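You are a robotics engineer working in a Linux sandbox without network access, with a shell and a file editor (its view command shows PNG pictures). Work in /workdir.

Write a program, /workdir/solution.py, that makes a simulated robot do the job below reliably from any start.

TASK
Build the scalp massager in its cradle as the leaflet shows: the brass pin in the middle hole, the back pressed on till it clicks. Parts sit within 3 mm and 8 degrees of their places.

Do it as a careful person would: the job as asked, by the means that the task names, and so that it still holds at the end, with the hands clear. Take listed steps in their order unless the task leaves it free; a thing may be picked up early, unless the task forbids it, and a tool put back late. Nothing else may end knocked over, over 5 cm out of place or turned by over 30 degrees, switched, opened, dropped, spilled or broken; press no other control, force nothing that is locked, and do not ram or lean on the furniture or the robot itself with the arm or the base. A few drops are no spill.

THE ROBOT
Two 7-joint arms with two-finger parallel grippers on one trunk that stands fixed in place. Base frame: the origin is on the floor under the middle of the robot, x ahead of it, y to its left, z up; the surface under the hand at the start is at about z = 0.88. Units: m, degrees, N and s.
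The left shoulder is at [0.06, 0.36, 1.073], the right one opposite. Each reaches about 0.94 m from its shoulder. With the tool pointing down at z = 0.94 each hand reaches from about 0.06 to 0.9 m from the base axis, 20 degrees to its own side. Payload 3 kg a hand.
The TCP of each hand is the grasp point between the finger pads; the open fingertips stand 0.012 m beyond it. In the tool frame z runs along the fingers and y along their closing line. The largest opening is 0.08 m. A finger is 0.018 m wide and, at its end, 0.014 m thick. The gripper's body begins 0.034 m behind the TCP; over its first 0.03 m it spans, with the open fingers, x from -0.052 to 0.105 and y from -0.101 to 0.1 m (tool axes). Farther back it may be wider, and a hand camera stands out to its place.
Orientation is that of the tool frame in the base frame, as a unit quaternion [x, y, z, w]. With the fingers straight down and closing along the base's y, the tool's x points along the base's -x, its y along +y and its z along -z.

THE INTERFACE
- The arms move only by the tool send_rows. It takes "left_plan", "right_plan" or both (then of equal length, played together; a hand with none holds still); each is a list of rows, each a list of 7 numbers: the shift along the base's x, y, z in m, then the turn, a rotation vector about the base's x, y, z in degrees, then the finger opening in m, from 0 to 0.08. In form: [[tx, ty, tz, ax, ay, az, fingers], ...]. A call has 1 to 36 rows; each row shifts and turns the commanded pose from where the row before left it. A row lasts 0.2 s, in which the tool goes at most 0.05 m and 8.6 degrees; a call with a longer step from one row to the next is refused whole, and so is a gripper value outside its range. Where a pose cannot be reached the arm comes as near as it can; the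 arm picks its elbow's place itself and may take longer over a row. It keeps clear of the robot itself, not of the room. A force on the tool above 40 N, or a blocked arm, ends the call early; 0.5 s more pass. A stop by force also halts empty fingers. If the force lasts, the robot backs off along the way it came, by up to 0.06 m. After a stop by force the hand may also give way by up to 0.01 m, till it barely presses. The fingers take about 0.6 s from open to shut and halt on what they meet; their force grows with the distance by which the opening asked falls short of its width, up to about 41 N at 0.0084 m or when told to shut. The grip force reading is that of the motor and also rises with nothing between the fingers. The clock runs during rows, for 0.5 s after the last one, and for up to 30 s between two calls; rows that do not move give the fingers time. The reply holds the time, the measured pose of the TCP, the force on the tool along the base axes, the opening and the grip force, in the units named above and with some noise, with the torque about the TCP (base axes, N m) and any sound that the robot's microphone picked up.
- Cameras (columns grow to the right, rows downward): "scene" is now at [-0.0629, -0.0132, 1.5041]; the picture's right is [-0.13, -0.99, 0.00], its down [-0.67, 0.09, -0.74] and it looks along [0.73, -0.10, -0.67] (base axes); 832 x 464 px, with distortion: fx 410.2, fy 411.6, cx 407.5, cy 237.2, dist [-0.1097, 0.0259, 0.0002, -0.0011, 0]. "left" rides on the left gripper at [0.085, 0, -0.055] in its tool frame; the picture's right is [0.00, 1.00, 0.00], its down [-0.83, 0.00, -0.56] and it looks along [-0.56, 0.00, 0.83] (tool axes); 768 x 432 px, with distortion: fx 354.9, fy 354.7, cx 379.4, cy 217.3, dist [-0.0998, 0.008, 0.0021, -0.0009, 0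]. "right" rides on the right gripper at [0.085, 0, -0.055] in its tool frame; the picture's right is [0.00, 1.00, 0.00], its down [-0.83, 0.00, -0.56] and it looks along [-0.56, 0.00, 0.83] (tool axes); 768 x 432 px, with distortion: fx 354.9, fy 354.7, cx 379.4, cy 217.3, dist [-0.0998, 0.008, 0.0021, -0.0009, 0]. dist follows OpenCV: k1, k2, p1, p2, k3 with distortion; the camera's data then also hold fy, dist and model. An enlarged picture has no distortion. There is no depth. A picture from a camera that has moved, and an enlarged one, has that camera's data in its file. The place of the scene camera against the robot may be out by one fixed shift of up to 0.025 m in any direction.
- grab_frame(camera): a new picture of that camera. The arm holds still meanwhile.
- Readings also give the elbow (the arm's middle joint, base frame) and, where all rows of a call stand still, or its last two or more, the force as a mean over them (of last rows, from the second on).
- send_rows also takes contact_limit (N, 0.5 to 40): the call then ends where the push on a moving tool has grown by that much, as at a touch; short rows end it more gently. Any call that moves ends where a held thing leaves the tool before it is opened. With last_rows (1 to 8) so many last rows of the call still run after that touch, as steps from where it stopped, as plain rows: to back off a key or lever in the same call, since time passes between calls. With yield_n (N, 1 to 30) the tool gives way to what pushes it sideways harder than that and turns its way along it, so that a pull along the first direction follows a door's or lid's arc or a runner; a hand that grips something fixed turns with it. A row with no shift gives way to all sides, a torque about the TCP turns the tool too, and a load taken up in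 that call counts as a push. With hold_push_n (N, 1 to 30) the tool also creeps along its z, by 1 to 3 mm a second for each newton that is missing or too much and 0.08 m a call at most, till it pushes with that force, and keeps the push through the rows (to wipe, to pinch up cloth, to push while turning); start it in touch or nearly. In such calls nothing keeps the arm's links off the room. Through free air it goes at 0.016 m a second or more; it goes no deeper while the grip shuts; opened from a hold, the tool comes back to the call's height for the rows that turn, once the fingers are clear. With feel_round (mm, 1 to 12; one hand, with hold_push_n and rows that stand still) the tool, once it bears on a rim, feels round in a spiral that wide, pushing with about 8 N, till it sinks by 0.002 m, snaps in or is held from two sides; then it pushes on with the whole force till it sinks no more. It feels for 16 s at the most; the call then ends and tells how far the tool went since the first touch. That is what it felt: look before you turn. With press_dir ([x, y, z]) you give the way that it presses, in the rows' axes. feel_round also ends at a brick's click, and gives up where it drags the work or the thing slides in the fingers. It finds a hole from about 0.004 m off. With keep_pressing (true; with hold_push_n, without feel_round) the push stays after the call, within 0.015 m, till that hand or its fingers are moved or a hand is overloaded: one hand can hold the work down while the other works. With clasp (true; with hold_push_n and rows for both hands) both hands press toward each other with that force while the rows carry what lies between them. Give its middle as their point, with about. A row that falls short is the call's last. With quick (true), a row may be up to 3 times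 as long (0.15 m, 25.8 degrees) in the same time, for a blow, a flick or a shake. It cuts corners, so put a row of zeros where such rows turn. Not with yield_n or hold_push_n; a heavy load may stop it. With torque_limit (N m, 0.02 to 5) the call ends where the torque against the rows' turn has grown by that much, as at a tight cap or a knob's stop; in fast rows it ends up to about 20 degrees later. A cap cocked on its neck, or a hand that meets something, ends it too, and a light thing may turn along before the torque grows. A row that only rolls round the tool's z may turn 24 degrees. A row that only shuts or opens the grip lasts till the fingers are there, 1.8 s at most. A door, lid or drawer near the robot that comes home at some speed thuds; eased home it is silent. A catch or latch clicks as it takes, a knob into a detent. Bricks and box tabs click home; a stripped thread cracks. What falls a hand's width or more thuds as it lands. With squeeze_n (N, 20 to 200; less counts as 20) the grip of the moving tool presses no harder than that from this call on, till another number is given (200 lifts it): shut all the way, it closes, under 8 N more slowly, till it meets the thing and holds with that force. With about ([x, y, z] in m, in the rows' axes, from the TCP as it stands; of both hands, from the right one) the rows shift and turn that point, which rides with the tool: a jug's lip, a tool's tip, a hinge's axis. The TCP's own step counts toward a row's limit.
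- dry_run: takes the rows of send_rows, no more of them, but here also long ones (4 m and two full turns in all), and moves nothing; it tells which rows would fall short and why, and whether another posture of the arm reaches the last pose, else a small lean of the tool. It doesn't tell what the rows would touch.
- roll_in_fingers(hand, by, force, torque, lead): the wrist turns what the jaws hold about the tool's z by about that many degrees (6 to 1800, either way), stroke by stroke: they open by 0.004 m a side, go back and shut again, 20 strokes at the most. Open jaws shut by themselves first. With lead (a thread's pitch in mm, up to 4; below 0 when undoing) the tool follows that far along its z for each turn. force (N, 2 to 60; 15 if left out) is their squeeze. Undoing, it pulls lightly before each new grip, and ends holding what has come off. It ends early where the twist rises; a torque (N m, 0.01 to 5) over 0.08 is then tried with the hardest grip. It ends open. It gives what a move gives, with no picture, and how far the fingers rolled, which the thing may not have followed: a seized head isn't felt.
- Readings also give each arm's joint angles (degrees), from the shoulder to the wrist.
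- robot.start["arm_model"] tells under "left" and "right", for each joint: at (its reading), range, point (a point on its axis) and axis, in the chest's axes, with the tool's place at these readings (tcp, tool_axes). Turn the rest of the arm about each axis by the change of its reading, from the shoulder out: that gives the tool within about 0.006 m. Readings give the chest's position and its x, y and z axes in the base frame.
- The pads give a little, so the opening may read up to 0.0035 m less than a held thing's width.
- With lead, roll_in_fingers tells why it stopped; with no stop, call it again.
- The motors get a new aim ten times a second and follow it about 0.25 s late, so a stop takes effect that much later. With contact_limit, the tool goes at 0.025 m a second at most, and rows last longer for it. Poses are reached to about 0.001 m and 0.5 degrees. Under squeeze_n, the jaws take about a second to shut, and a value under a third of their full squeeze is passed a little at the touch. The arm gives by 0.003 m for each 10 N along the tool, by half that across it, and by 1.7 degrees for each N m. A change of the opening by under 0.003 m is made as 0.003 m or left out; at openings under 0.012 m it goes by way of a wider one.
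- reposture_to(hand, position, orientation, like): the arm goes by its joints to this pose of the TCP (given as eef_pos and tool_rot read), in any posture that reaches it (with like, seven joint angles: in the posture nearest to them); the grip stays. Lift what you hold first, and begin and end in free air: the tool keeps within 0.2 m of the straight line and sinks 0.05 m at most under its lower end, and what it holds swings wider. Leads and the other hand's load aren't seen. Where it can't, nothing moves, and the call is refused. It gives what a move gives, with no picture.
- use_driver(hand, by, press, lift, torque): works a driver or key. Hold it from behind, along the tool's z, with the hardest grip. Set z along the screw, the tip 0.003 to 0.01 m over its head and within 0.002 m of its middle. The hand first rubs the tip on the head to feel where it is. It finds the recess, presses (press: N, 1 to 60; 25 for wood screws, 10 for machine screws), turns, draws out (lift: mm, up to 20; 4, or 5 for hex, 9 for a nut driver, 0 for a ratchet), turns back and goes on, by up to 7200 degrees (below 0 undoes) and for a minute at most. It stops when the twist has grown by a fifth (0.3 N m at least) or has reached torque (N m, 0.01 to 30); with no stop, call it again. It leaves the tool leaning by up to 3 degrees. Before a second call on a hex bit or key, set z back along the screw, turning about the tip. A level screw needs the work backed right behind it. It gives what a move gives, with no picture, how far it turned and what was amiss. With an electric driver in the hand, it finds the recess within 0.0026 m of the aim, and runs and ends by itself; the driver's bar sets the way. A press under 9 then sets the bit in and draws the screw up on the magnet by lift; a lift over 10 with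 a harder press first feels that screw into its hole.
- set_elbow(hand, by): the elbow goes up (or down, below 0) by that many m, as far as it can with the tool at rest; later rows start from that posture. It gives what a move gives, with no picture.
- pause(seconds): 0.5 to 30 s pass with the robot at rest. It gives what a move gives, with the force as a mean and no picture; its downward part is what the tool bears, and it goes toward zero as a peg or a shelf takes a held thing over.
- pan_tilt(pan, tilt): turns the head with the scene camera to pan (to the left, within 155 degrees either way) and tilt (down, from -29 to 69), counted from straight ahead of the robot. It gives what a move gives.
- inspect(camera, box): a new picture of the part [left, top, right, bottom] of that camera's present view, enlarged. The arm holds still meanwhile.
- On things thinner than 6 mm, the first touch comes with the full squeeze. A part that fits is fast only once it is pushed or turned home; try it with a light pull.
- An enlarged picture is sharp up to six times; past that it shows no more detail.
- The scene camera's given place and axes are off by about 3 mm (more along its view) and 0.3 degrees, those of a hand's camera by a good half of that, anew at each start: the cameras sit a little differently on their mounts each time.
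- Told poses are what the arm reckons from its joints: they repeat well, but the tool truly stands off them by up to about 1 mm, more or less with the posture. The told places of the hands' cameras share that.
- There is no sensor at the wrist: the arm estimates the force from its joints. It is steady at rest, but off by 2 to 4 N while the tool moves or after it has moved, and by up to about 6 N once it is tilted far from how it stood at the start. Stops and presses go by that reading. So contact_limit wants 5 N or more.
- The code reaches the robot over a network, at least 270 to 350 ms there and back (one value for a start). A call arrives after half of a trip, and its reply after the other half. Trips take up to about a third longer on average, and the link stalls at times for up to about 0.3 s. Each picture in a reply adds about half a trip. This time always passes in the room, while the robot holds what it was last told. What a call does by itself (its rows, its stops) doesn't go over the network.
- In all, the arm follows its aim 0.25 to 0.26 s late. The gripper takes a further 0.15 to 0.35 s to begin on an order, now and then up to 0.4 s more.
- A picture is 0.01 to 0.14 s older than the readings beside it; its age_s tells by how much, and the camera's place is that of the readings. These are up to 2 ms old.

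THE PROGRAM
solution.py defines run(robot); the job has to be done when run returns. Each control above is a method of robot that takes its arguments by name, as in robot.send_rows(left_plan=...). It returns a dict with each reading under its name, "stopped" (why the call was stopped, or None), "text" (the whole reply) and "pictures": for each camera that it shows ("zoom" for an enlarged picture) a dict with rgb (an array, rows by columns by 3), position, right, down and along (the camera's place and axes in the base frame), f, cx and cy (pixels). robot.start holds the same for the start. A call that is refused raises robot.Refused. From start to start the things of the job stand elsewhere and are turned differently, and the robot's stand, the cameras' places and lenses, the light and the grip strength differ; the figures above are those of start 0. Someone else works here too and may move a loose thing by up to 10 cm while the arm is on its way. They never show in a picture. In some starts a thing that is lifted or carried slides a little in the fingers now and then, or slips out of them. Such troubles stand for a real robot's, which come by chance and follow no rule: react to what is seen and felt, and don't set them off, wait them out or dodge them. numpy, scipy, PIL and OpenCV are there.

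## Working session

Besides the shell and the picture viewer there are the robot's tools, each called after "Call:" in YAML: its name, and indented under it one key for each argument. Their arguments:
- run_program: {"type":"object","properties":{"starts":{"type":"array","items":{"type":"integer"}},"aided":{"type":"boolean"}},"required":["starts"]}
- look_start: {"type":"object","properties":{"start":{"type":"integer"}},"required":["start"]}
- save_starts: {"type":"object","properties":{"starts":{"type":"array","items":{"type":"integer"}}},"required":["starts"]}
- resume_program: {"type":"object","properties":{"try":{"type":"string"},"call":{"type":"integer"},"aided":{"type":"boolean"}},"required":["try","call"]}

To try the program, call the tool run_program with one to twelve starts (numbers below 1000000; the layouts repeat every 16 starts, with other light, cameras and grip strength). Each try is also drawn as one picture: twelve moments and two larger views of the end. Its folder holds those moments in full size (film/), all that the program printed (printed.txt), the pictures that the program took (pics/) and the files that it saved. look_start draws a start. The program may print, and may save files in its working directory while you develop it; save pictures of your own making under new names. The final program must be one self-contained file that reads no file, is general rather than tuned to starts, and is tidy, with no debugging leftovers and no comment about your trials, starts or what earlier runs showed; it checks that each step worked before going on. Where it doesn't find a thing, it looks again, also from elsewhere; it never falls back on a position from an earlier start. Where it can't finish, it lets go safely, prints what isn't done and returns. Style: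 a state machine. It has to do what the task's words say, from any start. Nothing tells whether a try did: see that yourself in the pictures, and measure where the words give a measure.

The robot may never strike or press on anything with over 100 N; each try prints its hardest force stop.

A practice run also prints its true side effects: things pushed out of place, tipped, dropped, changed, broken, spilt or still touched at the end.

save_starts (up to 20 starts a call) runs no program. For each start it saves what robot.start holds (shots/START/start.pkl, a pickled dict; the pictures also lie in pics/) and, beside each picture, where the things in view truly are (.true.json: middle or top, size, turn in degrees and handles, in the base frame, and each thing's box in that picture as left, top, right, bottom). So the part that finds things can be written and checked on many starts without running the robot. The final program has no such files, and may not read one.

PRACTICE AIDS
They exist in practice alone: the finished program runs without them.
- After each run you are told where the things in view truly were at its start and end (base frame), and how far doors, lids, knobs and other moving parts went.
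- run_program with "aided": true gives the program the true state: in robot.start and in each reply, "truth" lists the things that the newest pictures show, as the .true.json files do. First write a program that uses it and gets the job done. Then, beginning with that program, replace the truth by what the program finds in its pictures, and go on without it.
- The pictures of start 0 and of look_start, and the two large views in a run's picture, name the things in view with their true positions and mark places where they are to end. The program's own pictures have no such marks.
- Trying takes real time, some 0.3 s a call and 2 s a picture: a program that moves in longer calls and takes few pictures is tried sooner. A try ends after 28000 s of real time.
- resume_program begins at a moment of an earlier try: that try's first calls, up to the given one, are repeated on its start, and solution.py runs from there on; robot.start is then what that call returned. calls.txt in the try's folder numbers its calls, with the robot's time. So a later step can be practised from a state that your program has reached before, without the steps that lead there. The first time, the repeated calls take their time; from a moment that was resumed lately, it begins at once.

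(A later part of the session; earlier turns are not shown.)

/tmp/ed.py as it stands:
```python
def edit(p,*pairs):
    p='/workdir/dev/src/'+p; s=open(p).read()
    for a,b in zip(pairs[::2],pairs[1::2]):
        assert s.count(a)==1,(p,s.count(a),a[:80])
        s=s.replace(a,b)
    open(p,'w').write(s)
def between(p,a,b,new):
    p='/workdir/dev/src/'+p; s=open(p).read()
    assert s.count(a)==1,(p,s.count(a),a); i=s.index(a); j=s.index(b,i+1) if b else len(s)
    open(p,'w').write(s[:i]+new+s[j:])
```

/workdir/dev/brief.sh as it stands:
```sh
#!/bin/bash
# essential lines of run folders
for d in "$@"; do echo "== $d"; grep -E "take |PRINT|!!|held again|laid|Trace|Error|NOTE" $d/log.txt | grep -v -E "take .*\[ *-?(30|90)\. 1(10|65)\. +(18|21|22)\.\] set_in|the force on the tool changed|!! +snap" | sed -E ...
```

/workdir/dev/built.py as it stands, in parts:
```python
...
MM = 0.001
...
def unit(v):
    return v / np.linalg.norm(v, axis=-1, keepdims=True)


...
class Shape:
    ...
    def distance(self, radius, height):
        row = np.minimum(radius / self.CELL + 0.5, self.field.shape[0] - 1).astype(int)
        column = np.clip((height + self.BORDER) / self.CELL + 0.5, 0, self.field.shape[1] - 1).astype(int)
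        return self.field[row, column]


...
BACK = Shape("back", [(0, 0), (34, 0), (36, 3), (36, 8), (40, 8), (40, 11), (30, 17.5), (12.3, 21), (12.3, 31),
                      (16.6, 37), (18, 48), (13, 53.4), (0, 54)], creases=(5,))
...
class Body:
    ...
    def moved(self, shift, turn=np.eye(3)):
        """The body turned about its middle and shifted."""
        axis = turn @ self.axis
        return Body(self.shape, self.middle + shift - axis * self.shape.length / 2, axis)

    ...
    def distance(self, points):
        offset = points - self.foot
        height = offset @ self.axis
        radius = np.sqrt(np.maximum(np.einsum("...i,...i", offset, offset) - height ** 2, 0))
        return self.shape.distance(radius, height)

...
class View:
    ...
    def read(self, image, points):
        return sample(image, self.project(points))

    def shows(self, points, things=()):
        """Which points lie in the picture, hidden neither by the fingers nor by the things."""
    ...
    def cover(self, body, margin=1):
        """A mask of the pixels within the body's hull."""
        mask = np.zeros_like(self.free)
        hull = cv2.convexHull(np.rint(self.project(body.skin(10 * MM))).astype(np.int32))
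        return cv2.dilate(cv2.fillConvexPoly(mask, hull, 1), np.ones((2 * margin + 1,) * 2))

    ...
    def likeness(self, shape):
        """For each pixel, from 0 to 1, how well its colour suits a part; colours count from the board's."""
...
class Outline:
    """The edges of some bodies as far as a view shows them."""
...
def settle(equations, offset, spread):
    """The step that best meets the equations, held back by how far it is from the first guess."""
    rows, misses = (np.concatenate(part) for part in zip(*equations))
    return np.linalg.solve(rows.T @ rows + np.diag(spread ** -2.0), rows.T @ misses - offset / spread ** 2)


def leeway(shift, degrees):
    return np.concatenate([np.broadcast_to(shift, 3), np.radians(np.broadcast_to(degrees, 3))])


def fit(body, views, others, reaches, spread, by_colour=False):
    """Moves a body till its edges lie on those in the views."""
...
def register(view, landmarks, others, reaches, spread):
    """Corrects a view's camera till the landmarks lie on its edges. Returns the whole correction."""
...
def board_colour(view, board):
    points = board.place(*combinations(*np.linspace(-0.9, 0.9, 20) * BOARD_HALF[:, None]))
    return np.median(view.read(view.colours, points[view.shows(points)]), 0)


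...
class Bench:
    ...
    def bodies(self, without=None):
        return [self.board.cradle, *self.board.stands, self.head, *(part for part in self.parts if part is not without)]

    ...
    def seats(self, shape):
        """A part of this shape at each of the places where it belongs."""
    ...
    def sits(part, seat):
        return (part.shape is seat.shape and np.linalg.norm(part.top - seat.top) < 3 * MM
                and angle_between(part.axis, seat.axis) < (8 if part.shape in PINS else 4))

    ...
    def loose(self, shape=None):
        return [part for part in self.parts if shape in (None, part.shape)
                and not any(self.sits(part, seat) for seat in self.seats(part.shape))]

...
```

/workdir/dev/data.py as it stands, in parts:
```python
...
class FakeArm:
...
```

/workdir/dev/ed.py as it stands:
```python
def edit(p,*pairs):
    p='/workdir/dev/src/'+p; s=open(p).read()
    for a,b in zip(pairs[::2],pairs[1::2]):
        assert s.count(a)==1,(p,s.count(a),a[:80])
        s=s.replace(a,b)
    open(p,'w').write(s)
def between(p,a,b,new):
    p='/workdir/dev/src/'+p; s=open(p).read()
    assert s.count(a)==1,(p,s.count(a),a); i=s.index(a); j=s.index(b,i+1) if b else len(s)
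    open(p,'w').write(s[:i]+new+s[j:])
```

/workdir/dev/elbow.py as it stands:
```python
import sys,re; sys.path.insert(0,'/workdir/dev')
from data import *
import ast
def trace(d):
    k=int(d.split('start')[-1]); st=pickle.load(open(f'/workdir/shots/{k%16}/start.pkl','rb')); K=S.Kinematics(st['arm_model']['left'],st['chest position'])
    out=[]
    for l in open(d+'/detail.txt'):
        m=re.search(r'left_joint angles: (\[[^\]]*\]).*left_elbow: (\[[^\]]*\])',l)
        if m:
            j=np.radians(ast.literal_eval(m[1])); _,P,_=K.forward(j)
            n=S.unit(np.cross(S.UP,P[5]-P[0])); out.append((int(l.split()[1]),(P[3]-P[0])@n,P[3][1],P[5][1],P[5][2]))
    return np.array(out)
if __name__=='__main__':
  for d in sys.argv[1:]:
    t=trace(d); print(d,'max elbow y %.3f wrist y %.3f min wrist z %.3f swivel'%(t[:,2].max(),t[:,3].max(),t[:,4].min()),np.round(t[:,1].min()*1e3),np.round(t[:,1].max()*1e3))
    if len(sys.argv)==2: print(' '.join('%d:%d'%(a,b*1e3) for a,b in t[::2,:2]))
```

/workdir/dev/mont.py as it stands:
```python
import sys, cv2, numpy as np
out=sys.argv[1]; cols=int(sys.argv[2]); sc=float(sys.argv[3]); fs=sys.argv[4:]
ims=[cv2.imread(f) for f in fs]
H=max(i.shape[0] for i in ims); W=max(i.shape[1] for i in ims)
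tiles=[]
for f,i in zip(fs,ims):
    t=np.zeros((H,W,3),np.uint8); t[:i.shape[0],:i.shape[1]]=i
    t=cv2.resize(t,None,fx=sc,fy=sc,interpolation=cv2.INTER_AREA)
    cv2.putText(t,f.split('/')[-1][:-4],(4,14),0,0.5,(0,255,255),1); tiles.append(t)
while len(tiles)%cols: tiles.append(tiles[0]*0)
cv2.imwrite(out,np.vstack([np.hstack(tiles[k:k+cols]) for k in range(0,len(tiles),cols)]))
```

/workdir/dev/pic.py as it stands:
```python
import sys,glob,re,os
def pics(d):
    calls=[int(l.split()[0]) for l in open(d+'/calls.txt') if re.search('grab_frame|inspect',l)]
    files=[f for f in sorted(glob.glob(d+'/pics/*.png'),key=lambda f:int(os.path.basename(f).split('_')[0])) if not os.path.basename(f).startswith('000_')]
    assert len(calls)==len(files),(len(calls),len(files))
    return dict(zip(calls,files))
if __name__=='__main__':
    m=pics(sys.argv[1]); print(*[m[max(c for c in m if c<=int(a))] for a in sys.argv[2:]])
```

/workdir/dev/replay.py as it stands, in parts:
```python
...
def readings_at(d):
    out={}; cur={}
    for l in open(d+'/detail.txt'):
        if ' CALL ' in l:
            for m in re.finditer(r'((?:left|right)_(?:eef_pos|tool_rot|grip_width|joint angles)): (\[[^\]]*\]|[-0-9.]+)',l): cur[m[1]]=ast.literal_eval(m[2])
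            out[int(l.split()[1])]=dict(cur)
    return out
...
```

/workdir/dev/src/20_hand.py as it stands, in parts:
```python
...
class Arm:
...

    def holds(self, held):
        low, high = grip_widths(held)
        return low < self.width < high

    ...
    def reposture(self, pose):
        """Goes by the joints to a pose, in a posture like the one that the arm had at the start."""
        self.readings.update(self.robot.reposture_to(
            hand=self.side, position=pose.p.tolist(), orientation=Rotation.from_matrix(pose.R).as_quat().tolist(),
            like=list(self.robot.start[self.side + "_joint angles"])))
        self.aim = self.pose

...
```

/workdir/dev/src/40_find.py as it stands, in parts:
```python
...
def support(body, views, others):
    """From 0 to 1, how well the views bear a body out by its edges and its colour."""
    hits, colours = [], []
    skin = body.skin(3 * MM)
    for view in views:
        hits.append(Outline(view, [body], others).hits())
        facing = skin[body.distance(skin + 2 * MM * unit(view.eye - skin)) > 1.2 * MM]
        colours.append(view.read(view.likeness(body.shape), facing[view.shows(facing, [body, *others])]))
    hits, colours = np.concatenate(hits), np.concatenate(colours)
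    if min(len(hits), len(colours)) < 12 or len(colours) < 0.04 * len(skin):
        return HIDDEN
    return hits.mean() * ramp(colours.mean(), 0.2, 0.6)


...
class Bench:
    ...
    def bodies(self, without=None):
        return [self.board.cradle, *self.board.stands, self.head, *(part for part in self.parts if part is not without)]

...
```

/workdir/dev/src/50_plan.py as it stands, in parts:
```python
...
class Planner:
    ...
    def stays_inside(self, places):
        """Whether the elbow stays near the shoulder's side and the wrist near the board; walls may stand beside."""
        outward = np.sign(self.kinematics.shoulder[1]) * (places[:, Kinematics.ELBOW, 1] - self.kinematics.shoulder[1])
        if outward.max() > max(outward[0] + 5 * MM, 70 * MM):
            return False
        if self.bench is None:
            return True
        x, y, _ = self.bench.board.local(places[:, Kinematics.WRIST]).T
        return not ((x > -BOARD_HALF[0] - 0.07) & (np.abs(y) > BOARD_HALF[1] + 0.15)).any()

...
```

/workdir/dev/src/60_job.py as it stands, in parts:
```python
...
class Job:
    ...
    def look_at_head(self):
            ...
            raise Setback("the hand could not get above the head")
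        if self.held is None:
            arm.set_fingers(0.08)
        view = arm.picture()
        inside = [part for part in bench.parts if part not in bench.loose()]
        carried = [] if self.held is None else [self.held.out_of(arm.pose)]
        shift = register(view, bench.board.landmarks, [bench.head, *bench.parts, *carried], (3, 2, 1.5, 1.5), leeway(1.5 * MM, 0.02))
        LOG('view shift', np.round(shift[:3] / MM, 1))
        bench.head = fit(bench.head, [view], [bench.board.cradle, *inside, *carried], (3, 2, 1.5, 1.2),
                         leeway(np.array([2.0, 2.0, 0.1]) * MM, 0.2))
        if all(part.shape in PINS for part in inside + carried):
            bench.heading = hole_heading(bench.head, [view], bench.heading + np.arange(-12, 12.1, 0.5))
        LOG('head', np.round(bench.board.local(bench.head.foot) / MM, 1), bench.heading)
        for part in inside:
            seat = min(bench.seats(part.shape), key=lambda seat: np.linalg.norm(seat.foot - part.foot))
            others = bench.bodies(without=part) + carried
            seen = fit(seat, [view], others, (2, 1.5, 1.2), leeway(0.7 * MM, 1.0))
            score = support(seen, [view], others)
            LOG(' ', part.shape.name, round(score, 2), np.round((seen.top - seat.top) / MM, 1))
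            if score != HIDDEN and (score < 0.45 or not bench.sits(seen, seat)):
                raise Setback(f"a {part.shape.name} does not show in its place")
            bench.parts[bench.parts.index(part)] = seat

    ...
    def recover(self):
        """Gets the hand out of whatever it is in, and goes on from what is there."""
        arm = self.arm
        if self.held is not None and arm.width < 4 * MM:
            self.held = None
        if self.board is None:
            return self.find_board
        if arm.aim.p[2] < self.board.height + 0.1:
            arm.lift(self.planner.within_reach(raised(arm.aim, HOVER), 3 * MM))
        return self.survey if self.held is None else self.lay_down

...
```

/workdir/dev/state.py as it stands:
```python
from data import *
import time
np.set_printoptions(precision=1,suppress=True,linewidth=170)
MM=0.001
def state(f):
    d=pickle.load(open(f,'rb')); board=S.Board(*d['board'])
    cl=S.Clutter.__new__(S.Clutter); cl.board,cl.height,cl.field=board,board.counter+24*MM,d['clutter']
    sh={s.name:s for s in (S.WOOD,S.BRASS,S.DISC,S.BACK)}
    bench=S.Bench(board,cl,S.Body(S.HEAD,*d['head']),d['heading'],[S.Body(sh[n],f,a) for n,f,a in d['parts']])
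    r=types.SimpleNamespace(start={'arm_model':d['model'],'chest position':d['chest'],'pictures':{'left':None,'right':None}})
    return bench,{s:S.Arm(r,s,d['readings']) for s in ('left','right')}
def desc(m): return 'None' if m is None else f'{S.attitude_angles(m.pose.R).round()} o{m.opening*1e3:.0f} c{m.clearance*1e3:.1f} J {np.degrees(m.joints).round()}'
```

Call:
run_program:
  starts: [7,8,9,10,11,13,14,15]
  aided: true

```text
start 7: the program ran to its end; ended at 764 s after 276 calls; force stops 0; side effects: none; picture: runs/016_start7/film.png
truly, at the start (base frame, m): brass pin middle [0.655, 0.105, 0.911], turned -90.0 degrees; wooden pin middle [0.569, 0.161, 0.897], turned -153.0 degrees; wooden pin middle [0.595, 0.105, 0.914], turned -90.0 degrees; wooden pin middle [0.613, 0.148, 0.897], turned -32.0 degrees; wooden pin middle [0.715, 0.16, 0.914], turned -90.0 degrees; wooden pin middle [0.702, 0.122, 0.897], turned -44.0 degrees; wooden pin middle [0.842, 0.144, 0.902], turned 172.0 degrees; pressure disc middle [0.566, -0.009, 0.901], turned -39.0 degrees; massager back middle [0.745, -0.145, 0.919], turned -90.0 degrees; jar lid middle [0.755, 0.488, 1.252], turned -90.0 degrees; plastic jar middle [0.755, 0.488, 1.188], turned -90.0 degrees; saucepan middle [0.653, -0.321, 0.922], turned -175.0 degrees; massager head middle [0.685, -0.005, 0.939], turned -90.0 degrees; kitchen scale tare button middle [0.506, 0.257, 0.899], slid to -0.0 (shut 0.0, open 0.002); kitchen scale middle [0.59, 0.315, 0.889], turned -88.0 degrees; massager parts board middle [0.685, -0.005, 0.906], turned -90.0 degrees
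truly, at the end (base frame, m): massager back middle [0.686, -0.005, 0.974], turned -84.0 degrees; kitchen scale tare button middle [0.506, 0.257, 0.899], slid to -0.0 (shut 0.0, open 0.002); kitchen scale middle [0.59, 0.315, 0.889], turned -88.0 degrees; plastic jar middle [0.755, 0.488, 1.188], turned -90.0 degrees; jar lid middle [0.755, 0.488, 1.252], turned -90.0 degrees; saucepan middle [0.653, -0.321, 0.922], turned -175.0 degrees
truly, parts that move: kitchen scale tare button slides from 0 (shut) to 2 (open) mm: -0 at the start, -0 to -0 on the way, -0 at the end
The massager is built and its back has clicked home.

start 8: the program ran to its end; ended at 905 s after 327 calls; force stops 0; side effects: none; picture: runs/016_start8/film.png
truly, at the start (base frame, m): brass pin middle [0.655, 0.105, 0.911], turned -90.0 degrees; wooden pin middle [0.569, 0.149, 0.897], turned 176.0 degrees; wooden pin middle [0.605, 0.066, 0.897], turned 43.0 degrees; wooden pin middle [0.655, 0.16, 0.914], turned -90.0 degrees; wooden pin middle [0.715, 0.16, 0.914], turned -90.0 degrees; wooden pin middle [0.69, 0.088, 0.897], turned 50.0 degrees; wooden pin middle [0.775, 0.16, 0.914], turned -90.0 degrees; pressure disc middle [0.792, 0.011, 0.901], turned 12.0 degrees; massager back middle [0.769, -0.124, 0.919], turned -93.0 degrees; jar lid middle [0.755, 0.488, 1.252], turned -90.0 degrees; plastic jar middle [0.755, 0.488, 1.188], turned -90.0 degrees; massager head middle [0.685, -0.005, 0.939], turned -90.0 degrees; kitchen scale tare button middle [0.506, 0.257, 0.899], slid to -0.0 (shut 0.0, open 0.002); kitchen scale middle [0.59, 0.315, 0.889], turned -88.0 degrees; massager parts board middle [0.685, -0.005, 0.906], turned -90.0 degrees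; saucepan middle [0.653, -0.321, 0.922], turned -175.0 degrees
truly, at the end (base frame, m): massager back middle [0.685, -0.005, 0.974], turned -96.0 degrees; kitchen scale tare button middle [0.506, 0.257, 0.899], slid to -0.0 (shut 0.0, open 0.002); kitchen scale middle [0.59, 0.315, 0.889], turned -88.0 degrees; plastic jar middle [0.755, 0.488, 1.188], turned -90.0 degrees; jar lid middle [0.755, 0.488, 1.252], turned -90.0 degrees; saucepan middle [0.653, -0.321, 0.922], turned -175.0 degrees
truly, parts that move: kitchen scale tare button slides from 0 (shut) to 2 (open) mm: -0 at the start, -0 to -0 on the way, -0 at the end
Setback: the fingers did not close on the wooden pin
Setback: a back does not show in its place
The massager is built and its back has clicked home.

start 9: the program ran to its end; ended at 961 s after 333 calls; force stops 0; side effects: none; picture: runs/016_start9/film.png
truly, at the start (base frame, m): brass pin middle [0.655, 0.105, 0.911], turned -90.0 degrees; wooden pin middle [0.566, 0.165, 0.897], turned 4.0 degrees; wooden pin middle [0.606, 0.07, 0.897], turned 116.0 degrees; wooden pin middle [0.655, 0.16, 0.914], turned -90.0 degrees; wooden pin middle [0.715, 0.16, 0.914], turned -90.0 degrees; wooden pin middle [0.709, 0.065, 0.897], turned -175.0 degrees; wooden pin middle [0.807, 0.148, 0.897], turned 156.0 degrees; pressure disc middle [0.804, 0.064, 0.901], turned 120.0 degrees; massager back middle [0.745, -0.145, 0.919], turned -90.0 degrees; kitchen scale tare button middle [0.506, 0.257, 0.899], slid to -0.0 (shut 0.0, open 0.002); kitchen scale middle [0.59, 0.315, 0.889], turned -88.0 degrees; plastic jar middle [0.755, 0.488, 1.188], turned -90.0 degrees; massager head middle [0.685, -0.005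, 0.939], turned -90.0 degrees; saucepan middle [0.653, -0.321, 0.922], turned -175.0 degrees
truly, at the end (base frame, m): pressure disc middle [0.685, -0.005, 0.951], turned 120.0 degrees; massager back middle [0.685, -0.005, 0.974], turned -94.0 degrees; kitchen scale tare button middle [0.506, 0.257, 0.899], slid to -0.0 (shut 0.0, open 0.002); kitchen scale middle [0.59, 0.315, 0.889], turned -88.0 degrees; plastic jar middle [0.755, 0.488, 1.188], turned -90.0 degrees; jar lid middle [0.755, 0.488, 1.252], turned -90.0 degrees; saucepan middle [0.653, -0.321, 0.922], turned -175.0 degrees
truly, parts that move: kitchen scale tare button slides from 0 (shut) to 2 (open) mm: -0 at the start, -0 to -0 on the way, -0 at the end
The massager is built and its back has clicked home.

start 10: the program ran to its end; ended at 921 s after 334 calls; force stops 0; side effects: none; picture: runs/016_start10/film.png
truly, at the start (base frame, m): brass pin middle [0.655, 0.205, 0.911], turned -90.0 degrees; wooden pin middle [0.649, 0.318, 0.885], turned -88.0 degrees; wooden pin middle [0.595, 0.205, 0.914], turned -90.0 degrees; wooden pin middle [0.655, 0.26, 0.914], turned -90.0 degrees; wooden pin middle [0.715, 0.26, 0.914], turned -90.0 degrees; wooden pin middle [0.67, 0.163, 0.897], turned 112.0 degrees; wooden pin middle [0.822, 0.25, 0.897], turned 171.0 degrees; pressure disc middle [0.557, 0.015, 0.901], turned -153.0 degrees; massager back middle [0.745, -0.045, 0.919], turned -90.0 degrees; kitchen scale tare button middle [0.506, 0.357, 0.899], slid to -0.0 (shut 0.0, open 0.002); kitchen scale middle [0.59, 0.415, 0.889], turned -88.0 degrees; massager head middle [0.685, 0.095, 0.939], turned -90.0 degrees; saucepan middle [0.653, -0.221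, 0.922], turned -175.0 degrees; massager parts board middle [0.685, 0.095, 0.906], turned -90.0 degrees; plastic jar middle [0.755, 0.588, 1.188], turned -90.0 degrees
truly, at the end (base frame, m): pressure disc middle [0.685, 0.095, 0.951], turned -156.0 degrees; massager back middle [0.685, 0.095, 0.974], turned -92.0 degrees; kitchen scale tare button middle [0.506, 0.357, 0.899], slid to -0.0 (shut 0.0, open 0.002); kitchen scale middle [0.59, 0.415, 0.889], turned -88.0 degrees; steel bowl middle [0.625, -0.465, 0.906], turned -90.0 degrees
truly, parts that move: kitchen scale tare button slides from 0 (shut) to 2 (open) mm: -0 at the start, -0 to -0 on the way, -0 at the end
Setback: the left arm was stopped on its way (stopped in row 6 (left hand): the held thing left the tool; the commanded pose is now the measured one)
Setback: the wooden pin is no longer in the fingers
Setback: a back does not show in its place
The massager is built and its back has clicked home.

start 11: the program ran to its end; ended at 921 s after 333 calls; force stops 0; side effects: none; picture: runs/016_start11/film.png
truly, at the start (base frame, m): brass pin middle [0.607, -0.062, 0.898], turned 32.0 degrees; wooden pin middle [0.566, 0.174, 0.897], turned -166.0 degrees; wooden pin middle [0.595, 0.105, 0.914], turned -90.0 degrees; wooden pin middle [0.655, 0.16, 0.914], turned -90.0 degrees; wooden pin middle [0.715, 0.16, 0.914], turned -90.0 degrees; wooden pin middle [0.71, 0.129, 0.897], turned 101.0 degrees; wooden pin middle [0.775, 0.16, 0.914], turned -90.0 degrees; pressure disc middle [0.808, -0.001, 0.901], turned -94.0 degrees; massager back middle [0.745, -0.145, 0.919], turned -90.0 degrees; kitchen scale tare button middle [0.506, 0.257, 0.899], slid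 to -0.0 (shut 0.0, open 0.002); kitchen scale middle [0.59, 0.315, 0.889], turned -88.0 degrees; plastic jar middle [0.755, 0.488, 1.188], turned -90.0 degrees; jar lid middle [0.755, 0.488, 1.252], turned -90.0 degrees; saucepan middle [0.653, -0.321, 0.922], turned -175.0 degrees; massager head middle [0.685, -0.005, 0.939], turned -90.0 degrees; massager parts board middle [0.685, -0.005, 0.906], turned -90.0 degrees
truly, at the end (base frame, m): massager back middle [0.684, -0.006, 0.974], turned -91.0 degrees; kitchen scale tare button middle [0.506, 0.257, 0.899], slid to -0.0 (shut 0.0, open 0.002); kitchen scale middle [0.59, 0.315, 0.889], turned -88.0 degrees; plastic jar middle [0.755, 0.488, 1.188], turned -90.0 degrees; jar lid middle [0.755, 0.488, 1.252], turned -90.0 degrees; saucepan middle [0.653, -0.321, 0.922], turned -175.0 degrees
truly, parts that move: kitchen scale tare button slides from 0 (shut) to 2 (open) mm: -0 at the start, -0 to -0 on the way, -0 at the end
Setback: the left arm was stopped on its way (stopped in row 7 (left hand): the held thing left the tool; the commanded pose is now the measured one)
Setback: a back does not show in its place
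The massager is built and its back has clicked home.

start 13: the program ran to its end; ended at 891 s after 321 calls; force stops 0; side effects: none; picture: runs/016_start13/film.png
truly, at the start (base frame, m): brass pin middle [0.647, 0.038, 0.898], turned 71.0 degrees; wooden pin middle [0.595, 0.11, 0.914], turned -90.0 degrees; wooden pin middle [0.597, 0.035, 0.897], turned 106.0 degrees; wooden pin middle [0.655, 0.11, 0.914], turned -90.0 degrees; wooden pin middle [0.715, 0.11, 0.914], turned -90.0 degrees; wooden pin middle [0.715, 0.055, 0.914], turned -90.0 degrees; wooden pin middle [0.775, 0.11, 0.914], turned -90.0 degrees; pressure disc middle [0.602, -0.071, 0.901], turned -16.0 degrees; massager back middle [0.738, -0.172, 0.919], turned -156.0 degrees; kitchen scale tare button middle [0.506, 0.207, 0.899], slid to -0.0 (shut 0.0, open 0.002); plastic jar middle [0.755, 0.438, 1.188], turned -90.0 degrees; kitchen scale middle [0.59, 0.265, 0.889], turned -88.0 degrees; massager head middle [0.685, -0.055, 0.939], turned -90.0 degrees; saucepan middle [0.653, -0.371, 0.922], turned -175.0 degrees; massager parts board middle [0.685, -0.055, 0.906], turned -90.0 degrees
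truly, at the end (base frame, m): pressure disc middle [0.685, -0.054, 0.951], turned -13.0 degrees; massager back middle [0.685, -0.055, 0.974], turned -155.0 degrees; kitchen scale tare button middle [0.506, 0.207, 0.899], slid to -0.0 (shut 0.0, open 0.002); kitchen scale middle [0.59, 0.265, 0.889], turned -88.0 degrees; plastic jar middle [0.755, 0.438, 1.188], turned -90.0 degrees; jar lid middle [0.755, 0.438, 1.252], turned -90.0 degrees; saucepan middle [0.653, -0.371, 0.922], turned -175.0 degrees
truly, parts that move: kitchen scale tare button slides from 0 (shut) to 2 (open) mm: -0 at the start, -0 to -0 on the way, -0 at the end
Setback: a wooden pin does not show in its place
Setback: a wooden pin does not show in its place
Setback: a brass pin does not show in its place
Setback: a wooden pin does not show in its place
The massager is built and its back has clicked home.
Setback: the left arm was stopped on its way (stopped in row 21 (left hand): the arm was blocked (forearm on something outside); the commanded pose is now the measured one)

start 14: the program ran to its end; ended at 866 s after 316 calls; force stops 0; side effects: none; picture: runs/016_start14/film.png
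truly, at the start (base frame, m): brass pin middle [0.655, 0.155, 0.911], turned -90.0 degrees; wooden pin middle [0.639, 0.247, 0.896], turned 157.0 degrees; wooden pin middle [0.595, 0.155, 0.914], turned -90.0 degrees; wooden pin middle [0.655, 0.21, 0.914], turned -90.0 degrees; wooden pin middle [0.715, 0.21, 0.914], turned -90.0 degrees; wooden pin middle [0.692, 0.133, 0.897], turned -172.0 degrees; wooden pin middle [0.775, 0.21, 0.914], turned -90.0 degrees; pressure disc middle [0.577, -0.093, 0.901], turned 167.0 degrees; massager back middle [0.745, -0.095, 0.919], turned -90.0 degrees; kitchen scale tare button middle [0.506, 0.307, 0.899], slid to -0.0 (shut 0.0, open 0.002); jar lid middle [0.755, 0.538, 1.252], turned -90.0 degrees; plastic jar middle [0.755, 0.538, 1.188], turned -90.0 degrees; kitchen scale middle [0.59, 0.365, 0.889], turned -88.0 degrees; massager head middle [0.685, 0.045, 0.939], turned -90.0 degrees; saucepan middle [0.653, -0.271, 0.922], turned -175.0 degrees
truly, at the end (base frame, m): pressure disc middle [0.685, 0.045, 0.951], turned 166.0 degrees; massager back middle [0.685, 0.045, 0.974], turned -84.0 degrees; kitchen scale tare button middle [0.506, 0.307, 0.899], slid to -0.0 (shut 0.0, open 0.002); kitchen scale middle [0.59, 0.365, 0.889], turned -88.0 degrees; steel bowl middle [0.625, -0.515, 0.906], turned -90.0 degrees; plastic jar middle [0.755, 0.538, 1.188], turned -90.0 degrees; jar lid middle [0.755, 0.538, 1.252], turned -90.0 degrees; saucepan middle [0.653, -0.271, 0.922], turned -175.0 degrees
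truly, parts that move: kitchen scale tare button slides from 0 (shut) to 2 (open) mm: -0 at the start, -0 to -0 on the way, -0 at the end; top drawer unit drawer slides from 0 (shut) to 475 (open) mm: 0 at the start, 0 to 0 on the way, 0 at the end
Setback: the left arm was stopped on its way (stopped in row 5 (left hand): the held thing left the tool; the commanded pose is now the measured one)
Setback: a brass pin does not show in its place
Setback: the back did not come up
The massager is built and its back has clicked home.

start 15: the program ran to its end; ended at 747 s after 271 calls; force stops 0; side effects: none; picture: runs/016_start15/film.png
truly, at the start (base frame, m): brass pin middle [0.705, 0.105, 0.911], turned -90.0 degrees; wooden pin middle [0.651, 0.182, 0.897], turned 70.0 degrees; wooden pin middle [0.645, 0.105, 0.914], turned -90.0 degrees; wooden pin middle [0.705, 0.16, 0.914], turned -90.0 degrees; wooden pin middle [0.765, 0.16, 0.914], turned -90.0 degrees; wooden pin middle [0.744, 0.067, 0.897], turned 141.0 degrees; wooden pin middle [0.825, 0.16, 0.914], turned -90.0 degrees; pressure disc middle [0.615, -0.009, 0.901], turned 15.0 degrees; massager back middle [0.795, -0.145, 0.919], turned -90.0 degrees; massager head middle [0.735, -0.005, 0.939], turned -90.0 degrees; saucepan middle [0.703, -0.321, 0.922], turned -175.0 degrees; plastic jar middle [0.805, 0.488, 1.188], turned -90.0 degrees; kitchen scale tare button middle [0.556, 0.257, 0.899], slid to -0.0 (shut 0.0, open 0.002); massager parts board middle [0.735, -0.005, 0.906], turned -90.0 degrees; kitchen scale middle [0.64, 0.315, 0.889], turned -88.0 degrees; massager leaflet middle [1.012, 0.011, 1.013], turned -89.0 degrees
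truly, at the end (base frame, m): massager back middle [0.736, -0.005, 0.974], turned -85.0 degrees; kitchen scale tare button middle [0.556, 0.257, 0.899], slid to -0.0 (shut 0.0, open 0.002); kitchen scale middle [0.64, 0.315, 0.889], turned -88.0 degrees
truly, parts that move: kitchen scale tare button slides from 0 (shut) to 2 (open) mm: -0 at the start, -0 to -0 on the way, -0 at the end
Setback: a brass pin does not show in its place
The massager is built and its back has clicked home.
```

```bash
cd /workdir && W=150 bash dev/brief.sh runs/016_start{8,10,11,13,14}; tail -6 runs/016_start13/detail.txt | cut -c1-700; python3 dev/elbow.py runs/016_start*
```

```text
== runs/016_start8
213.9 84 take wood [-80 71 5] lay_down [-70 -0 0] 23 4.6 [29 25 0 109 -0 46 -41]
251.5 95 laid 0.0 [-100 0 17] [-135 -0 0]
283.6 108 take wood [-89 7 5] set_in [-134 -51 0] 25 5.6 [34 33 15 102 -65 71 -48]
338.8 126 take wood [5 93 5] lay_down [-63 12 0] 36 2.8 [20 34 4 97 9 40 -47]
359.4 132 PRINT Setback: the fingers did not close on the wood
409.3 154 take wood [5 101 5] lay_down [37 -0 0] 50 2.0 [31 34 -10 95 7 51 56]
464.1 162 held again 0.77 [0.7 -0.3  2.9] [-2.5  0.3 -3.5]
478.2 167 laid 0.0 [-100 40 15] [-68 -14 0]
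508.1 180 take wood [-103 47 5] set_in [-152 -51 0] 25 5.6 [26 22 18 121 -81 54 -48]
560.5 197 take wood [-116 154 5] lay_down [80 -0 0] 19 2.2 [29 15 -6 126 2 39 101]
609.7 210 laid 0.0 [-100 0 13] [-136 -1 0]
642.0 223 take wood [-107 -6 5] set_in [-135 -52 -0] 25 5.6 [32 34 21 103 -68 74 -46]
717.6 250 take pressure disc [107 16 9] set_in [153 -15 0] 24 3.8 [12 52 21 69 -21 47 -172]
768.0 268 take back [84 -119 27] set_in [143 -30 0] 52 8.0 [29 54 8 67 -8 30 -179]
838.0 303 PRINT Setback: a back does not show in its place
889.0 324 PRINT The massager is built and its back has clicked home.
== runs/016_start10
67.2 23 held again 0.83 [1.4 0.3 0.9] [1.8 0.4 0.9]
210.3 83 take wood [-15 67 5] lay_down [-140 12 0] 26 3.0 [7 33 9 96 6 59 -129]
254.5 95 laid 0.0 [-100 -0 15] [44 13 -0]
283.2 108 take wood [-85 14 5] set_in [-135 -40 0] 25 5.2 [19 21 16 120 -62 52 -55]
339.3 126 take wood [137 155 5] lay_down [-11 -0 0] 50 2.2 [9 52 -2 64 1 64 -3]
366.4 133    !! stopped in row 6 (left hand): the held thing left the tool; the commanded p None
366.4 133 PRINT Setback: the left arm was stopped on its way (stopped in row 6 (left hand): the held thing left the tool
377.3 135 PRINT Setback: the wood is no longer in the fingers
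432.5 160 take wood [141 151 5] lay_down [-11 -0 0] 54 2.7 [5 52 6 63 -5 65 -1]
492.2 169 held again 0.91 [2.7 1.1 1.3] [0.5  0.7 -3.8]
506.4 175 laid 0.0 [-100 -0 13] [135 0 -0]
542.4 190 take wood [-103 1 5] set_in [-138 -45 0] 25 4.8 [8 23 32 122 -73 60 -48]
597.0 208 take wood [-37 222 -7] lay_down [-87 -0 0] 50 1.3 [8 21 -4 119 2 40 -85]
626.3 216 held again 0.29 [3.2 5.2 1.5] [-0.4  5.5 -3 ]
633.0 218 laid 0.0 [-80 60 16] [-45 -0 0]
661.5 231 take wood [-82 61 5] set_in [-132 -51 0] 25 4.0 [9 22 27 123 -77 63 -44]
738.6 259 take pressure disc [-128 -80 10] set_in [-178 -0 0] 24 6.0 [37 21 -2 115 1 44 -144]
787.7 276 take back [60 -140 27] set_in [152 -15 0] 52 8.0 [28 45 4 75 -4 45 -175]
855.9 311 PRINT Setback: a back does not show in its place
905.3 332 PRINT The massager is built and its back has clicked home.
== runs/016_start11
75.3 27 take brass pin [-78 -57 5] set_in [-61 -49 0] 20 2.2 [-4 35 23 102 39 65 53]
319.4 116 take wood [-119 179 5] lay_down [-74 -24 0] 19 2.3 [53 41 -10 87 39 47 94]
354.1 127 laid 0.0 [-120 -20 16] [-23 -24 -0]
382.1 140 take wood [-106 -26 5] set_in [157 -53 0] 25 3.9 [36 21 7 123 -85 49 -47]
414.9 148 held again 0.75 [2 0.1 1.1] [1.7 0.6 1.3]
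482.3 172 take wood [25 134 5] lay_down [-77 -0 0] 50 1.9 [3 37 20 92 -15 53 -49]
535.9 183 laid 0.0 [-100 0 17] [136 -0 -2]
572.2 198 take wood [-95 -2 6] set_in [-134 -52 0] 25 5.6 [30 35 22 101 -68 75 -47]
602.2 205    !! stopped in row 7 (left hand): the held thing left the tool; the commanded p thud
602.2 205 PRINT Setback: the left arm was stopped on its way (stopped in row 7 (left hand): the held thing left the tool
649.1 227 take wood [-90 -9 6] set_in [-123 -51 0] 25 5.6 [39 40 14 91 -58 81 -46]
688.0 235 held again 0.74 [0.6 1.3 2.7] [-0.3  0.8  3.3]
737.2 257 take pressure disc [123 4 9] set_in [152 -15 -0] 24 3.8 [14 57 19 60 -20 50 -174]
786.1 274 take back [60 -140 26] set_in [141 -30 0] 52 8.0 [21 54 22 69 -26 31 -170]
854.9 309 PRINT Setback: a back does not show in its place
904.6 330 PRINT The massager is built and its back has clicked home.
== runs/016_start13
34.5 16 take brass pin [-38 93 5] lay_down [-122 -0 0] 44 2.3 [10 34 21 98 -15 51 -85]
79.3 24 held again 0.64 [-1.1 -2.2 -0.9] [0.1 -2.2 -1 ]
88.3 27 laid 0.0 [-122 -101 14] [111 0 -0]
126.4 42 take brass pin [-123 -97 6] set_in [-140 -51 -0] 25 5.6 [51 47 10 79 -60 77 -55]
224.1 77 PRINT Setback: a wood does not show in its place
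370.0 131 PRINT Setback: a wood does not show in its place
520.7 185 PRINT Setback: a brass pin does not show in its place
566.3 205 take wood [-88 90 5] lay_down [-72 -0 0] 54 3.0 [22 25 10 110 -6 45 -37]
619.9 216 laid 0.0 [-80 59 14] [136 -0 -3]
658.1 231 take wood [-81 61 5] set_in [-134 -51 0] 25 5.4 [43 33 4 102 -61 67 -50]
713.5 248 PRINT Setback: a wood does not show in its place
757.4 268 take pressure disc [-83 -16 9] set_in [-33 5 0] 24 5.2 [35 32 4 98 -3 45 8]
811.4 285 take back [53 -117 26] set_in [-31 30 -0] 52 8.0 [39 54 -1 65 -6 30 12]
834.0 293 held again 0.62 [-0.2  0.1  0.7] [-0.4 -0.1  0.9]
884.6 320 PRINT The massager is built and its back has clicked home.
890.4 321    !! stopped in row 21 (left hand): the arm was blocked (forearm on something ou None
890.4 321 PRINT Setback: the left arm was stopped on its way (stopped in row 21 (left hand): the arm was blocked (forearm on something outside)
      1 the left forearm leant on something, up to 17 N 
== runs/016_start14
258.4 100 take wood [7 88 5] lay_down [92 -0 0] 19 2.4 [34 33 -16 98 11 50 105]
306.2 113 laid 0.0 [-100 -0 14] [-135 1 0]
337.7 126 take wood [-106 -1 6] set_in [-139 -53 -0] 25 5.5 [21 28 27 115 -76 70 -44]
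368.9 133    !! stopped in row 5 (left hand): the held thing left the tool; the commanded p None
368.9 133 PRINT Setback: the left arm was stopped on its way (stopped in row 5 (left hand): the held thing left the tool
416.7 155 take wood [-102 2 6] set_in [-142 -52 0] 25 5.6 [37 24 8 117 -71 58 -48]
485.1 172 take wood [-46 202 4] lay_down [-113 -0 0] 23 3.4 [6 20 4 118 -2 42 -102]
531.7 184 laid 0.0 [-100 -1 17] [44 -6 -0]
560.4 197 take wood [-92 7 5] set_in [-135 -51 0] 25 5.6 [19 29 28 112 -73 71 -45]
614.6 215 PRINT Setback: a brass pin does not show in its place
657.4 235 take pressure disc [-108 -138 9] set_in [-50 -0 0] 24 6.0 [33 34 9 94 -7 53 -5]
714.1 252 take back [60 -140 26] set_in [-35 20 -0] 52 8.0 [30 49 4 71 -4 40 -0]
731.9 258    !! stopped in row 13 (left hand): the held thing left the tool; the commanded  None
731.9 258 PRINT Setback: the back did not come up
780.1 281 take back [60 -139 26] set_in [-42 30 -0] 52 5.1 [25 46 10 81 -4 23 -8]
814.9 289 held again 0.7 [-0 -0.1 -0 ] [-0.1  0.1  0 ]
859.5 314 PRINT The massager is built and its back has clicked home.
884.6 320    cpu 0.0
884.6 320 > finish
884.6 320 PRINT The massager is built and its back has clicked home.
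890.4 321   CALL send_rows 21 {} t: 890.4 | left_eef_pos: [0.3621, 0.3573, 1.2015] | left_tool_rot: [0.003, 1.0, -0.001, -0.002] | left_ft_force: [0.9, -0.7, -0.7] | left_mean force: [-0.31, 1.76, -0.44] | left_wrist_torque: [0.12, 0.12, -0.08] | left_grip_width: 0.08 | left_finger_force: 0.1 | left_joint angles: [15.7, -47.7, -10.2, 140.0, -7.5, 87.4, 8.8] | left_elbow: [-0.109, 0.4231, 1.3462] | left joints allow a turn about the tool's z of: [280.0, -190.0] | the left forearm leant on something, up to 17 N | stops so far: 1 | stopped in row 21 (left hand): the arm was blocked (forearm on something outside); the commanded pose is now the measured one
890.4 321    !! stopped in row 21 (left hand): the arm was blocked (forearm on something ou None
890.4 321 PRINT Setback: the left arm was stopped on its way (stopped in row 21 (left hand): the arm was blocked (forearm on something outside); the commanded pose is now the measured one)
runs/016_start10 max elbow y 0.404 wrist y 0.370 min wrist z 1.088 swivel -132.0 68.0
runs/016_start11 max elbow y 0.397 wrist y 0.362 min wrist z 1.072 swivel -132.0 90.0
runs/016_start13 max elbow y 0.423 wrist y 0.371 min wrist z 1.073 swivel -38.0 82.0
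runs/016_start14 max elbow y 0.389 wrist y 0.362 min wrist z 1.073 swivel -112.0 52.0
runs/016_start15 max elbow y 0.364 wrist y 0.361 min wrist z 1.072 swivel -41.0 56.0
runs/016_start7 max elbow y 0.364 wrist y 0.362 min wrist z 1.074 swivel -57.0 65.0
runs/016_start8 max elbow y 0.398 wrist y 0.362 min wrist z 1.070 swivel -39.0 60.0
runs/016_start9 max elbow y 0.375 wrist y 0.364 min wrist z 1.071 swivel -34.0 71.0
```

```bash
cd /workdir && grep -h -E "^[0-9.]+ [0-9]+   (back|pressure disc)" runs/01[356]_start*/log.txt | awk '{printf "%s %s; ", $3, ($3=="back"?$4:$5)}'; echo; grep -h -B1 "does not show in its place" runs/016_start*/log.txt | grep -v -E "PRINT|^--" | cut -c1-100; cd dev; python3 mont.py a.png 3 0.75 $(python3 pic.py ../runs/016_start8 303) $(python3 pic.py ../runs/016_start13 77 131 185) $(python3 pic.py ../runs/016_start14 215) $(python3 pic.py ../runs/016_start10 216)
```

```text
pressure 0.87; pressure -1.0; back 0.8; pressure 0.82; pressure -1.0; back 0.68; pressure 0.71; pressure -1.0; back 0.66; pressure 0.86; pressure -1.0; back 0.78; pressure 0.75; pressure -1.0; back 0.71; pressure 0.87; pressure -1.0; back 0.72; pressure 0.77; pressure -1.0; back 0.65; pressure 0.84; pressure -1.0; back 0.43; pressure 0.84; pressure -1.0; back 0.38; pressure 0.8; pressure -1.0; back 0.74; pressure 0.71; pressure -1.0; back 0.68; pressure 0.77; pressure -1.0; back 0.7; pressure 0.78; pressure -1.0; back 0.65; pressure 0.86; pressure -1.0; back 0.26; pressure 0.79; pressure -1.0; back 0.81; 
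855.9 311   back 0.43 [-0.5  0.6  0.5]
854.9 309   back 0.38 [-0.   0.4  0.6]
224.1 77   wooden pin 0.38 [-0.2 -0.4  0.1]
370.0 131   wooden pin 0.43 [ 0.  -0.1 -0. ]
520.7 185   brass pin 0.0 [-0.1 -0.2  0. ]
713.5 248   wooden pin 0.42 [ 0.1 -0.2  0. ]
614.6 215   brass pin 0.44 [ 0.  -0.2 -0. ]
392.3 144   brass pin 0.0 [-0.2 -0.  -0.1]
838.0 303   back 0.26 [-0.   0.2  0.3]
```

View /workdir/dev/a.png

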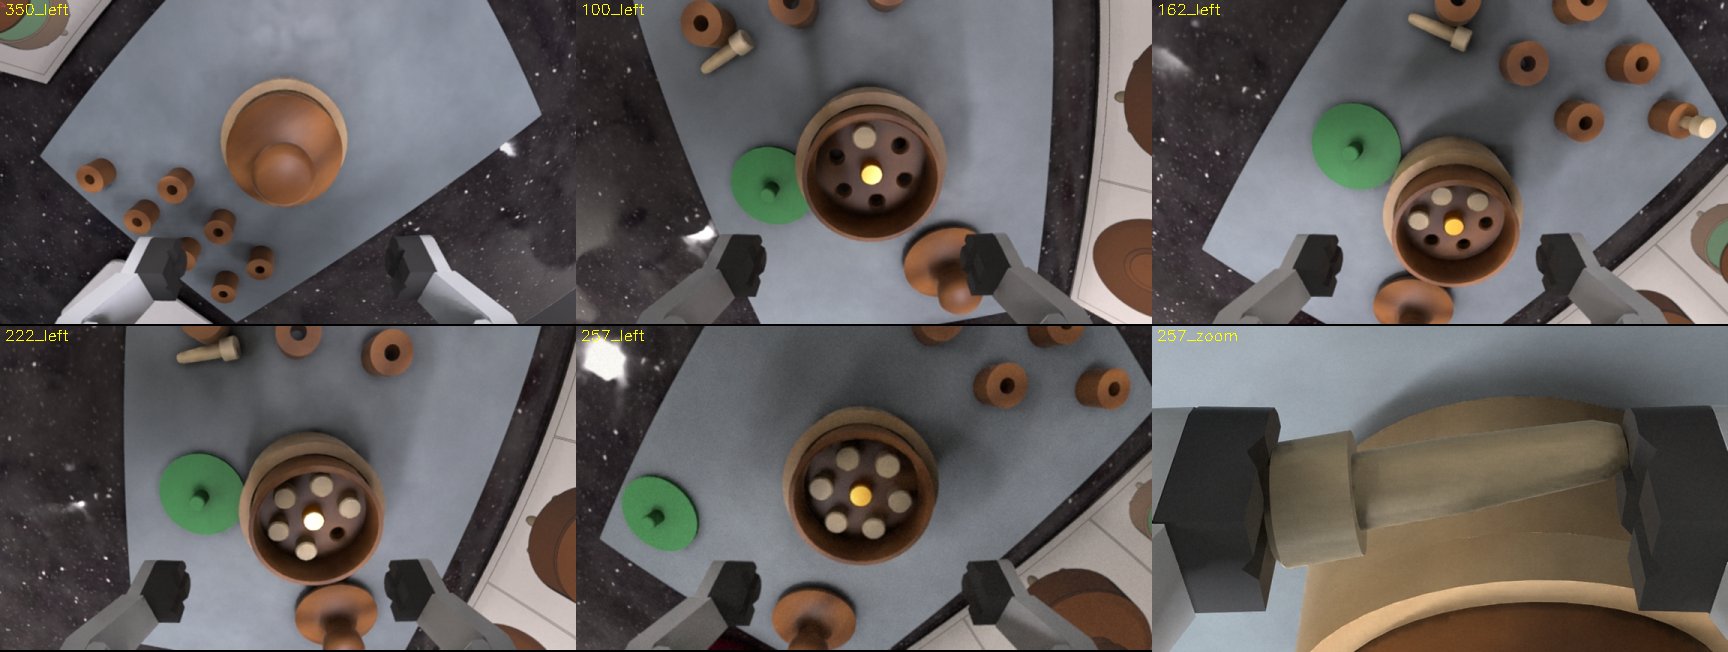

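```bash
cd /workdir/dev && cat > t11.py <<'E'
from replay import *
def parts_of(body,views,others):
    hits,colours,gl=[],[],[]
    skin=body.skin(3*MM)
    for view in views:
        hits.append(S.Outline(view,[body],others).hits())
        facing=skin[body.distance(skin+2*MM*S.unit(view.eye-skin))>1.2*MM]
        f=facing[view.shows(facing,[body,*others])]
        colours.append(view.read(view.likeness(body.shape),f)); gl.append(view.read(view.rgb,f)[:,0]>245)
    h,c,g=map(np.concatenate,(hits,colours,gl))
    return (h.mean() if len(h) else -1,c.mean() if len(c) else -1,g.mean() if len(g) else -1,len(h),len(c))
rows=[]
for d in sys.argv[1:]:
    P=pics(d); RD=readings_at(d); L=open(d+'/log.txt').read().splitlines()
    states=sorted(glob.glob(d+'/state*.pkl'))
    cam=None
    for i,l in enumerate(L):
        if 'view shift' not in l: continue
        n=int(l.split()[1]); after=[f for f in states if int(f[-7:-4])>=n]
        if not after: continue
        b,arms=state(after[0]); arm=FakeArm('left'); v=view(d,n,arm,P,RD); arm.board_colour=S.board_colour(v,b.board)
        S.register(v,b.board.landmarks+[b.head],b.parts,(5,4,3,2,1.5,1.5),S.leeway(3*MM,0.2))
        inside=[p for p in b.parts if p not in b.loose()]
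        if any(p.shape is S.BACK for p in inside): shapes=[S.BACK]
        elif any(p.shape is S.DISC for p in inside): shapes=[S.DISC]
        else: shapes=S.PINS
        for sh in shapes:
            for seat in b.seats(sh):
                own=[p for p in inside if b.sits(p,seat)]
                others=b.bodies(without=own[0] if own else None)
                seen=S.fit(seat,[v],others,(2,1.5,1.2),S.leeway(0.7*MM,1.0))
                rows.append((sh.name,bool(own),*parts_of(seen,[v],others),d[-7:],n))
pickle.dump(rows,open('/tmp/rows.pkl','wb'))
for name in ('brass pin','wooden pin','pressure disc','back'):
    for own in (True,False):
        r=np.array([x[2:7] for x in rows if x[0]==name and x[1]==own and x[5]>=12 and x[6]>=12])
        if len(r): print(name,own,len(r),'hits',np.round(np.percentile(r[:,0],(0,5,50,95,100))*100),'colour',np.round(np.percentile(r[:,1],(0,5,50,95,100))*100),'glare',np.round(np.percentile(r[:,2],(50,95,100))*100))
E
python3 t11.py ../runs/016_start* ../runs/015_start[456]
```

```text
brass pin True 77 hits [44. 48. 60. 75. 79.] colour [ 13.  74.  95.  98. 100.] glare [ 0. 55. 60.]
wooden pin True 231 hits [39. 51. 71. 85. 97.] colour [ 74.  84.  96. 100. 100.] glare [ 0.  0. 49.]
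wooden pin False 231 hits [ 1.  3.  9. 28. 41.] colour [ 0.  0.  1.  5. 19.] glare [0. 0. 0.]
pressure disc True 11 hits [72. 74. 80. 87. 88.] colour [91. 92. 93. 94. 95.] glare [0. 0. 0.]
back True 11 hits [64. 65. 68. 78. 82.] colour [ 99.  99. 100. 100. 100.] glare [0. 0. 0.]
```

```bash
cd /workdir/dev && grep -B4 "a back does not show" ../runs/016_start*/log.txt | grep -E "head|shift" | cut -c1-120; python3 - <<'E'
from ed import *
edit('40_find.py',
'''        colours.append(view.read(view.likeness(body.shape), facing[view.shows(facing, [body, *others])]))''',
'''        facing = facing[view.shows(facing, [body, *others])]
        glare = view.read(view.rgb, facing)[:, 0] > 250
        colours.append(np.maximum(view.read(view.likeness(body.shape), facing), 0.6 * glare))''')
edit('50_plan.py','max(outward[0] + 5 * MM, 70 * MM)','max(outward[0] + 5 * MM, 35 * MM)')
edit('20_hand.py','''        """Goes by the joints to a pose, in a posture like the one that the arm had at the start."""''',
'''        """Goes by the joints to a pose, bent as at the start and with no twist in the arm."""''',
'''like=list(self.robot.start[self.side + "_joint angles"])))''','''like=[angle * (k % 2) for k, angle in enumerate(self.robot.start[self.side + "_joint angles"])]))''',
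'''    def holds(self, held):''','''    def settle(self):
        """Waits till the fingers have come to rest."""
        self.readings.update(self.robot.pause(seconds=1.0))

    def holds(self, held):''')
edit('60_job.py',
'''        bench.head = fit(bench.head, [view], [bench.board.cradle, *inside, *carried], (3, 2, 1.5, 1.2),
                         leeway(np.array([2.0, 2.0, 0.1]) * MM, 0.2))
''','''        cover = next((part for part in inside if part.shape is BACK), bench.head)
        seen = fit(cover, [view], bench.bodies(without=cover) + carried, (3, 2, 1.5, 1.2),
                   leeway(np.array([2.0, 2.0, 0.1]) * MM, 0.2))
        bench.head = bench.head.moved(seen.middle - cover.middle)
''',
'(score < 0.45 or not bench.sits(seen, seat))','(score < 0.33 or not bench.sits(seen, seat))',
'''        if self.held is not None and arm.width < 4 * MM:
            self.held = None
''','''        arm.settle()
        if arm.width < 4 * MM:
            self.held = None
''')
edit('40_find.py','''        return [self.board.cradle, *self.board.stands, self.head, *(part for part in self.parts if part is not without)]''',
'''        return [body for body in (self.board.cradle, *self.board.stands, self.head, *self.parts) if body is not without]''')
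E
./mk.sh; grep -h -o -E "head \[[^]]*\]" ../runs/016_start8/log.txt | tr '\n' ' '
```

```text
head [ 0.7 -0.5 31.8] head [ 0.6 -0.6 31.8] head [ 0.6 -0.6 31.8] head [ 0.6 -0.6 31.8] head [ 0.3 -0.7 31.8] head [ 0.1 -0.6 31.8] head [-0.4 -0.6 31.8] head [-0.  -0.7 31.8] head [ 1.5 -1.7 31.8] 
```

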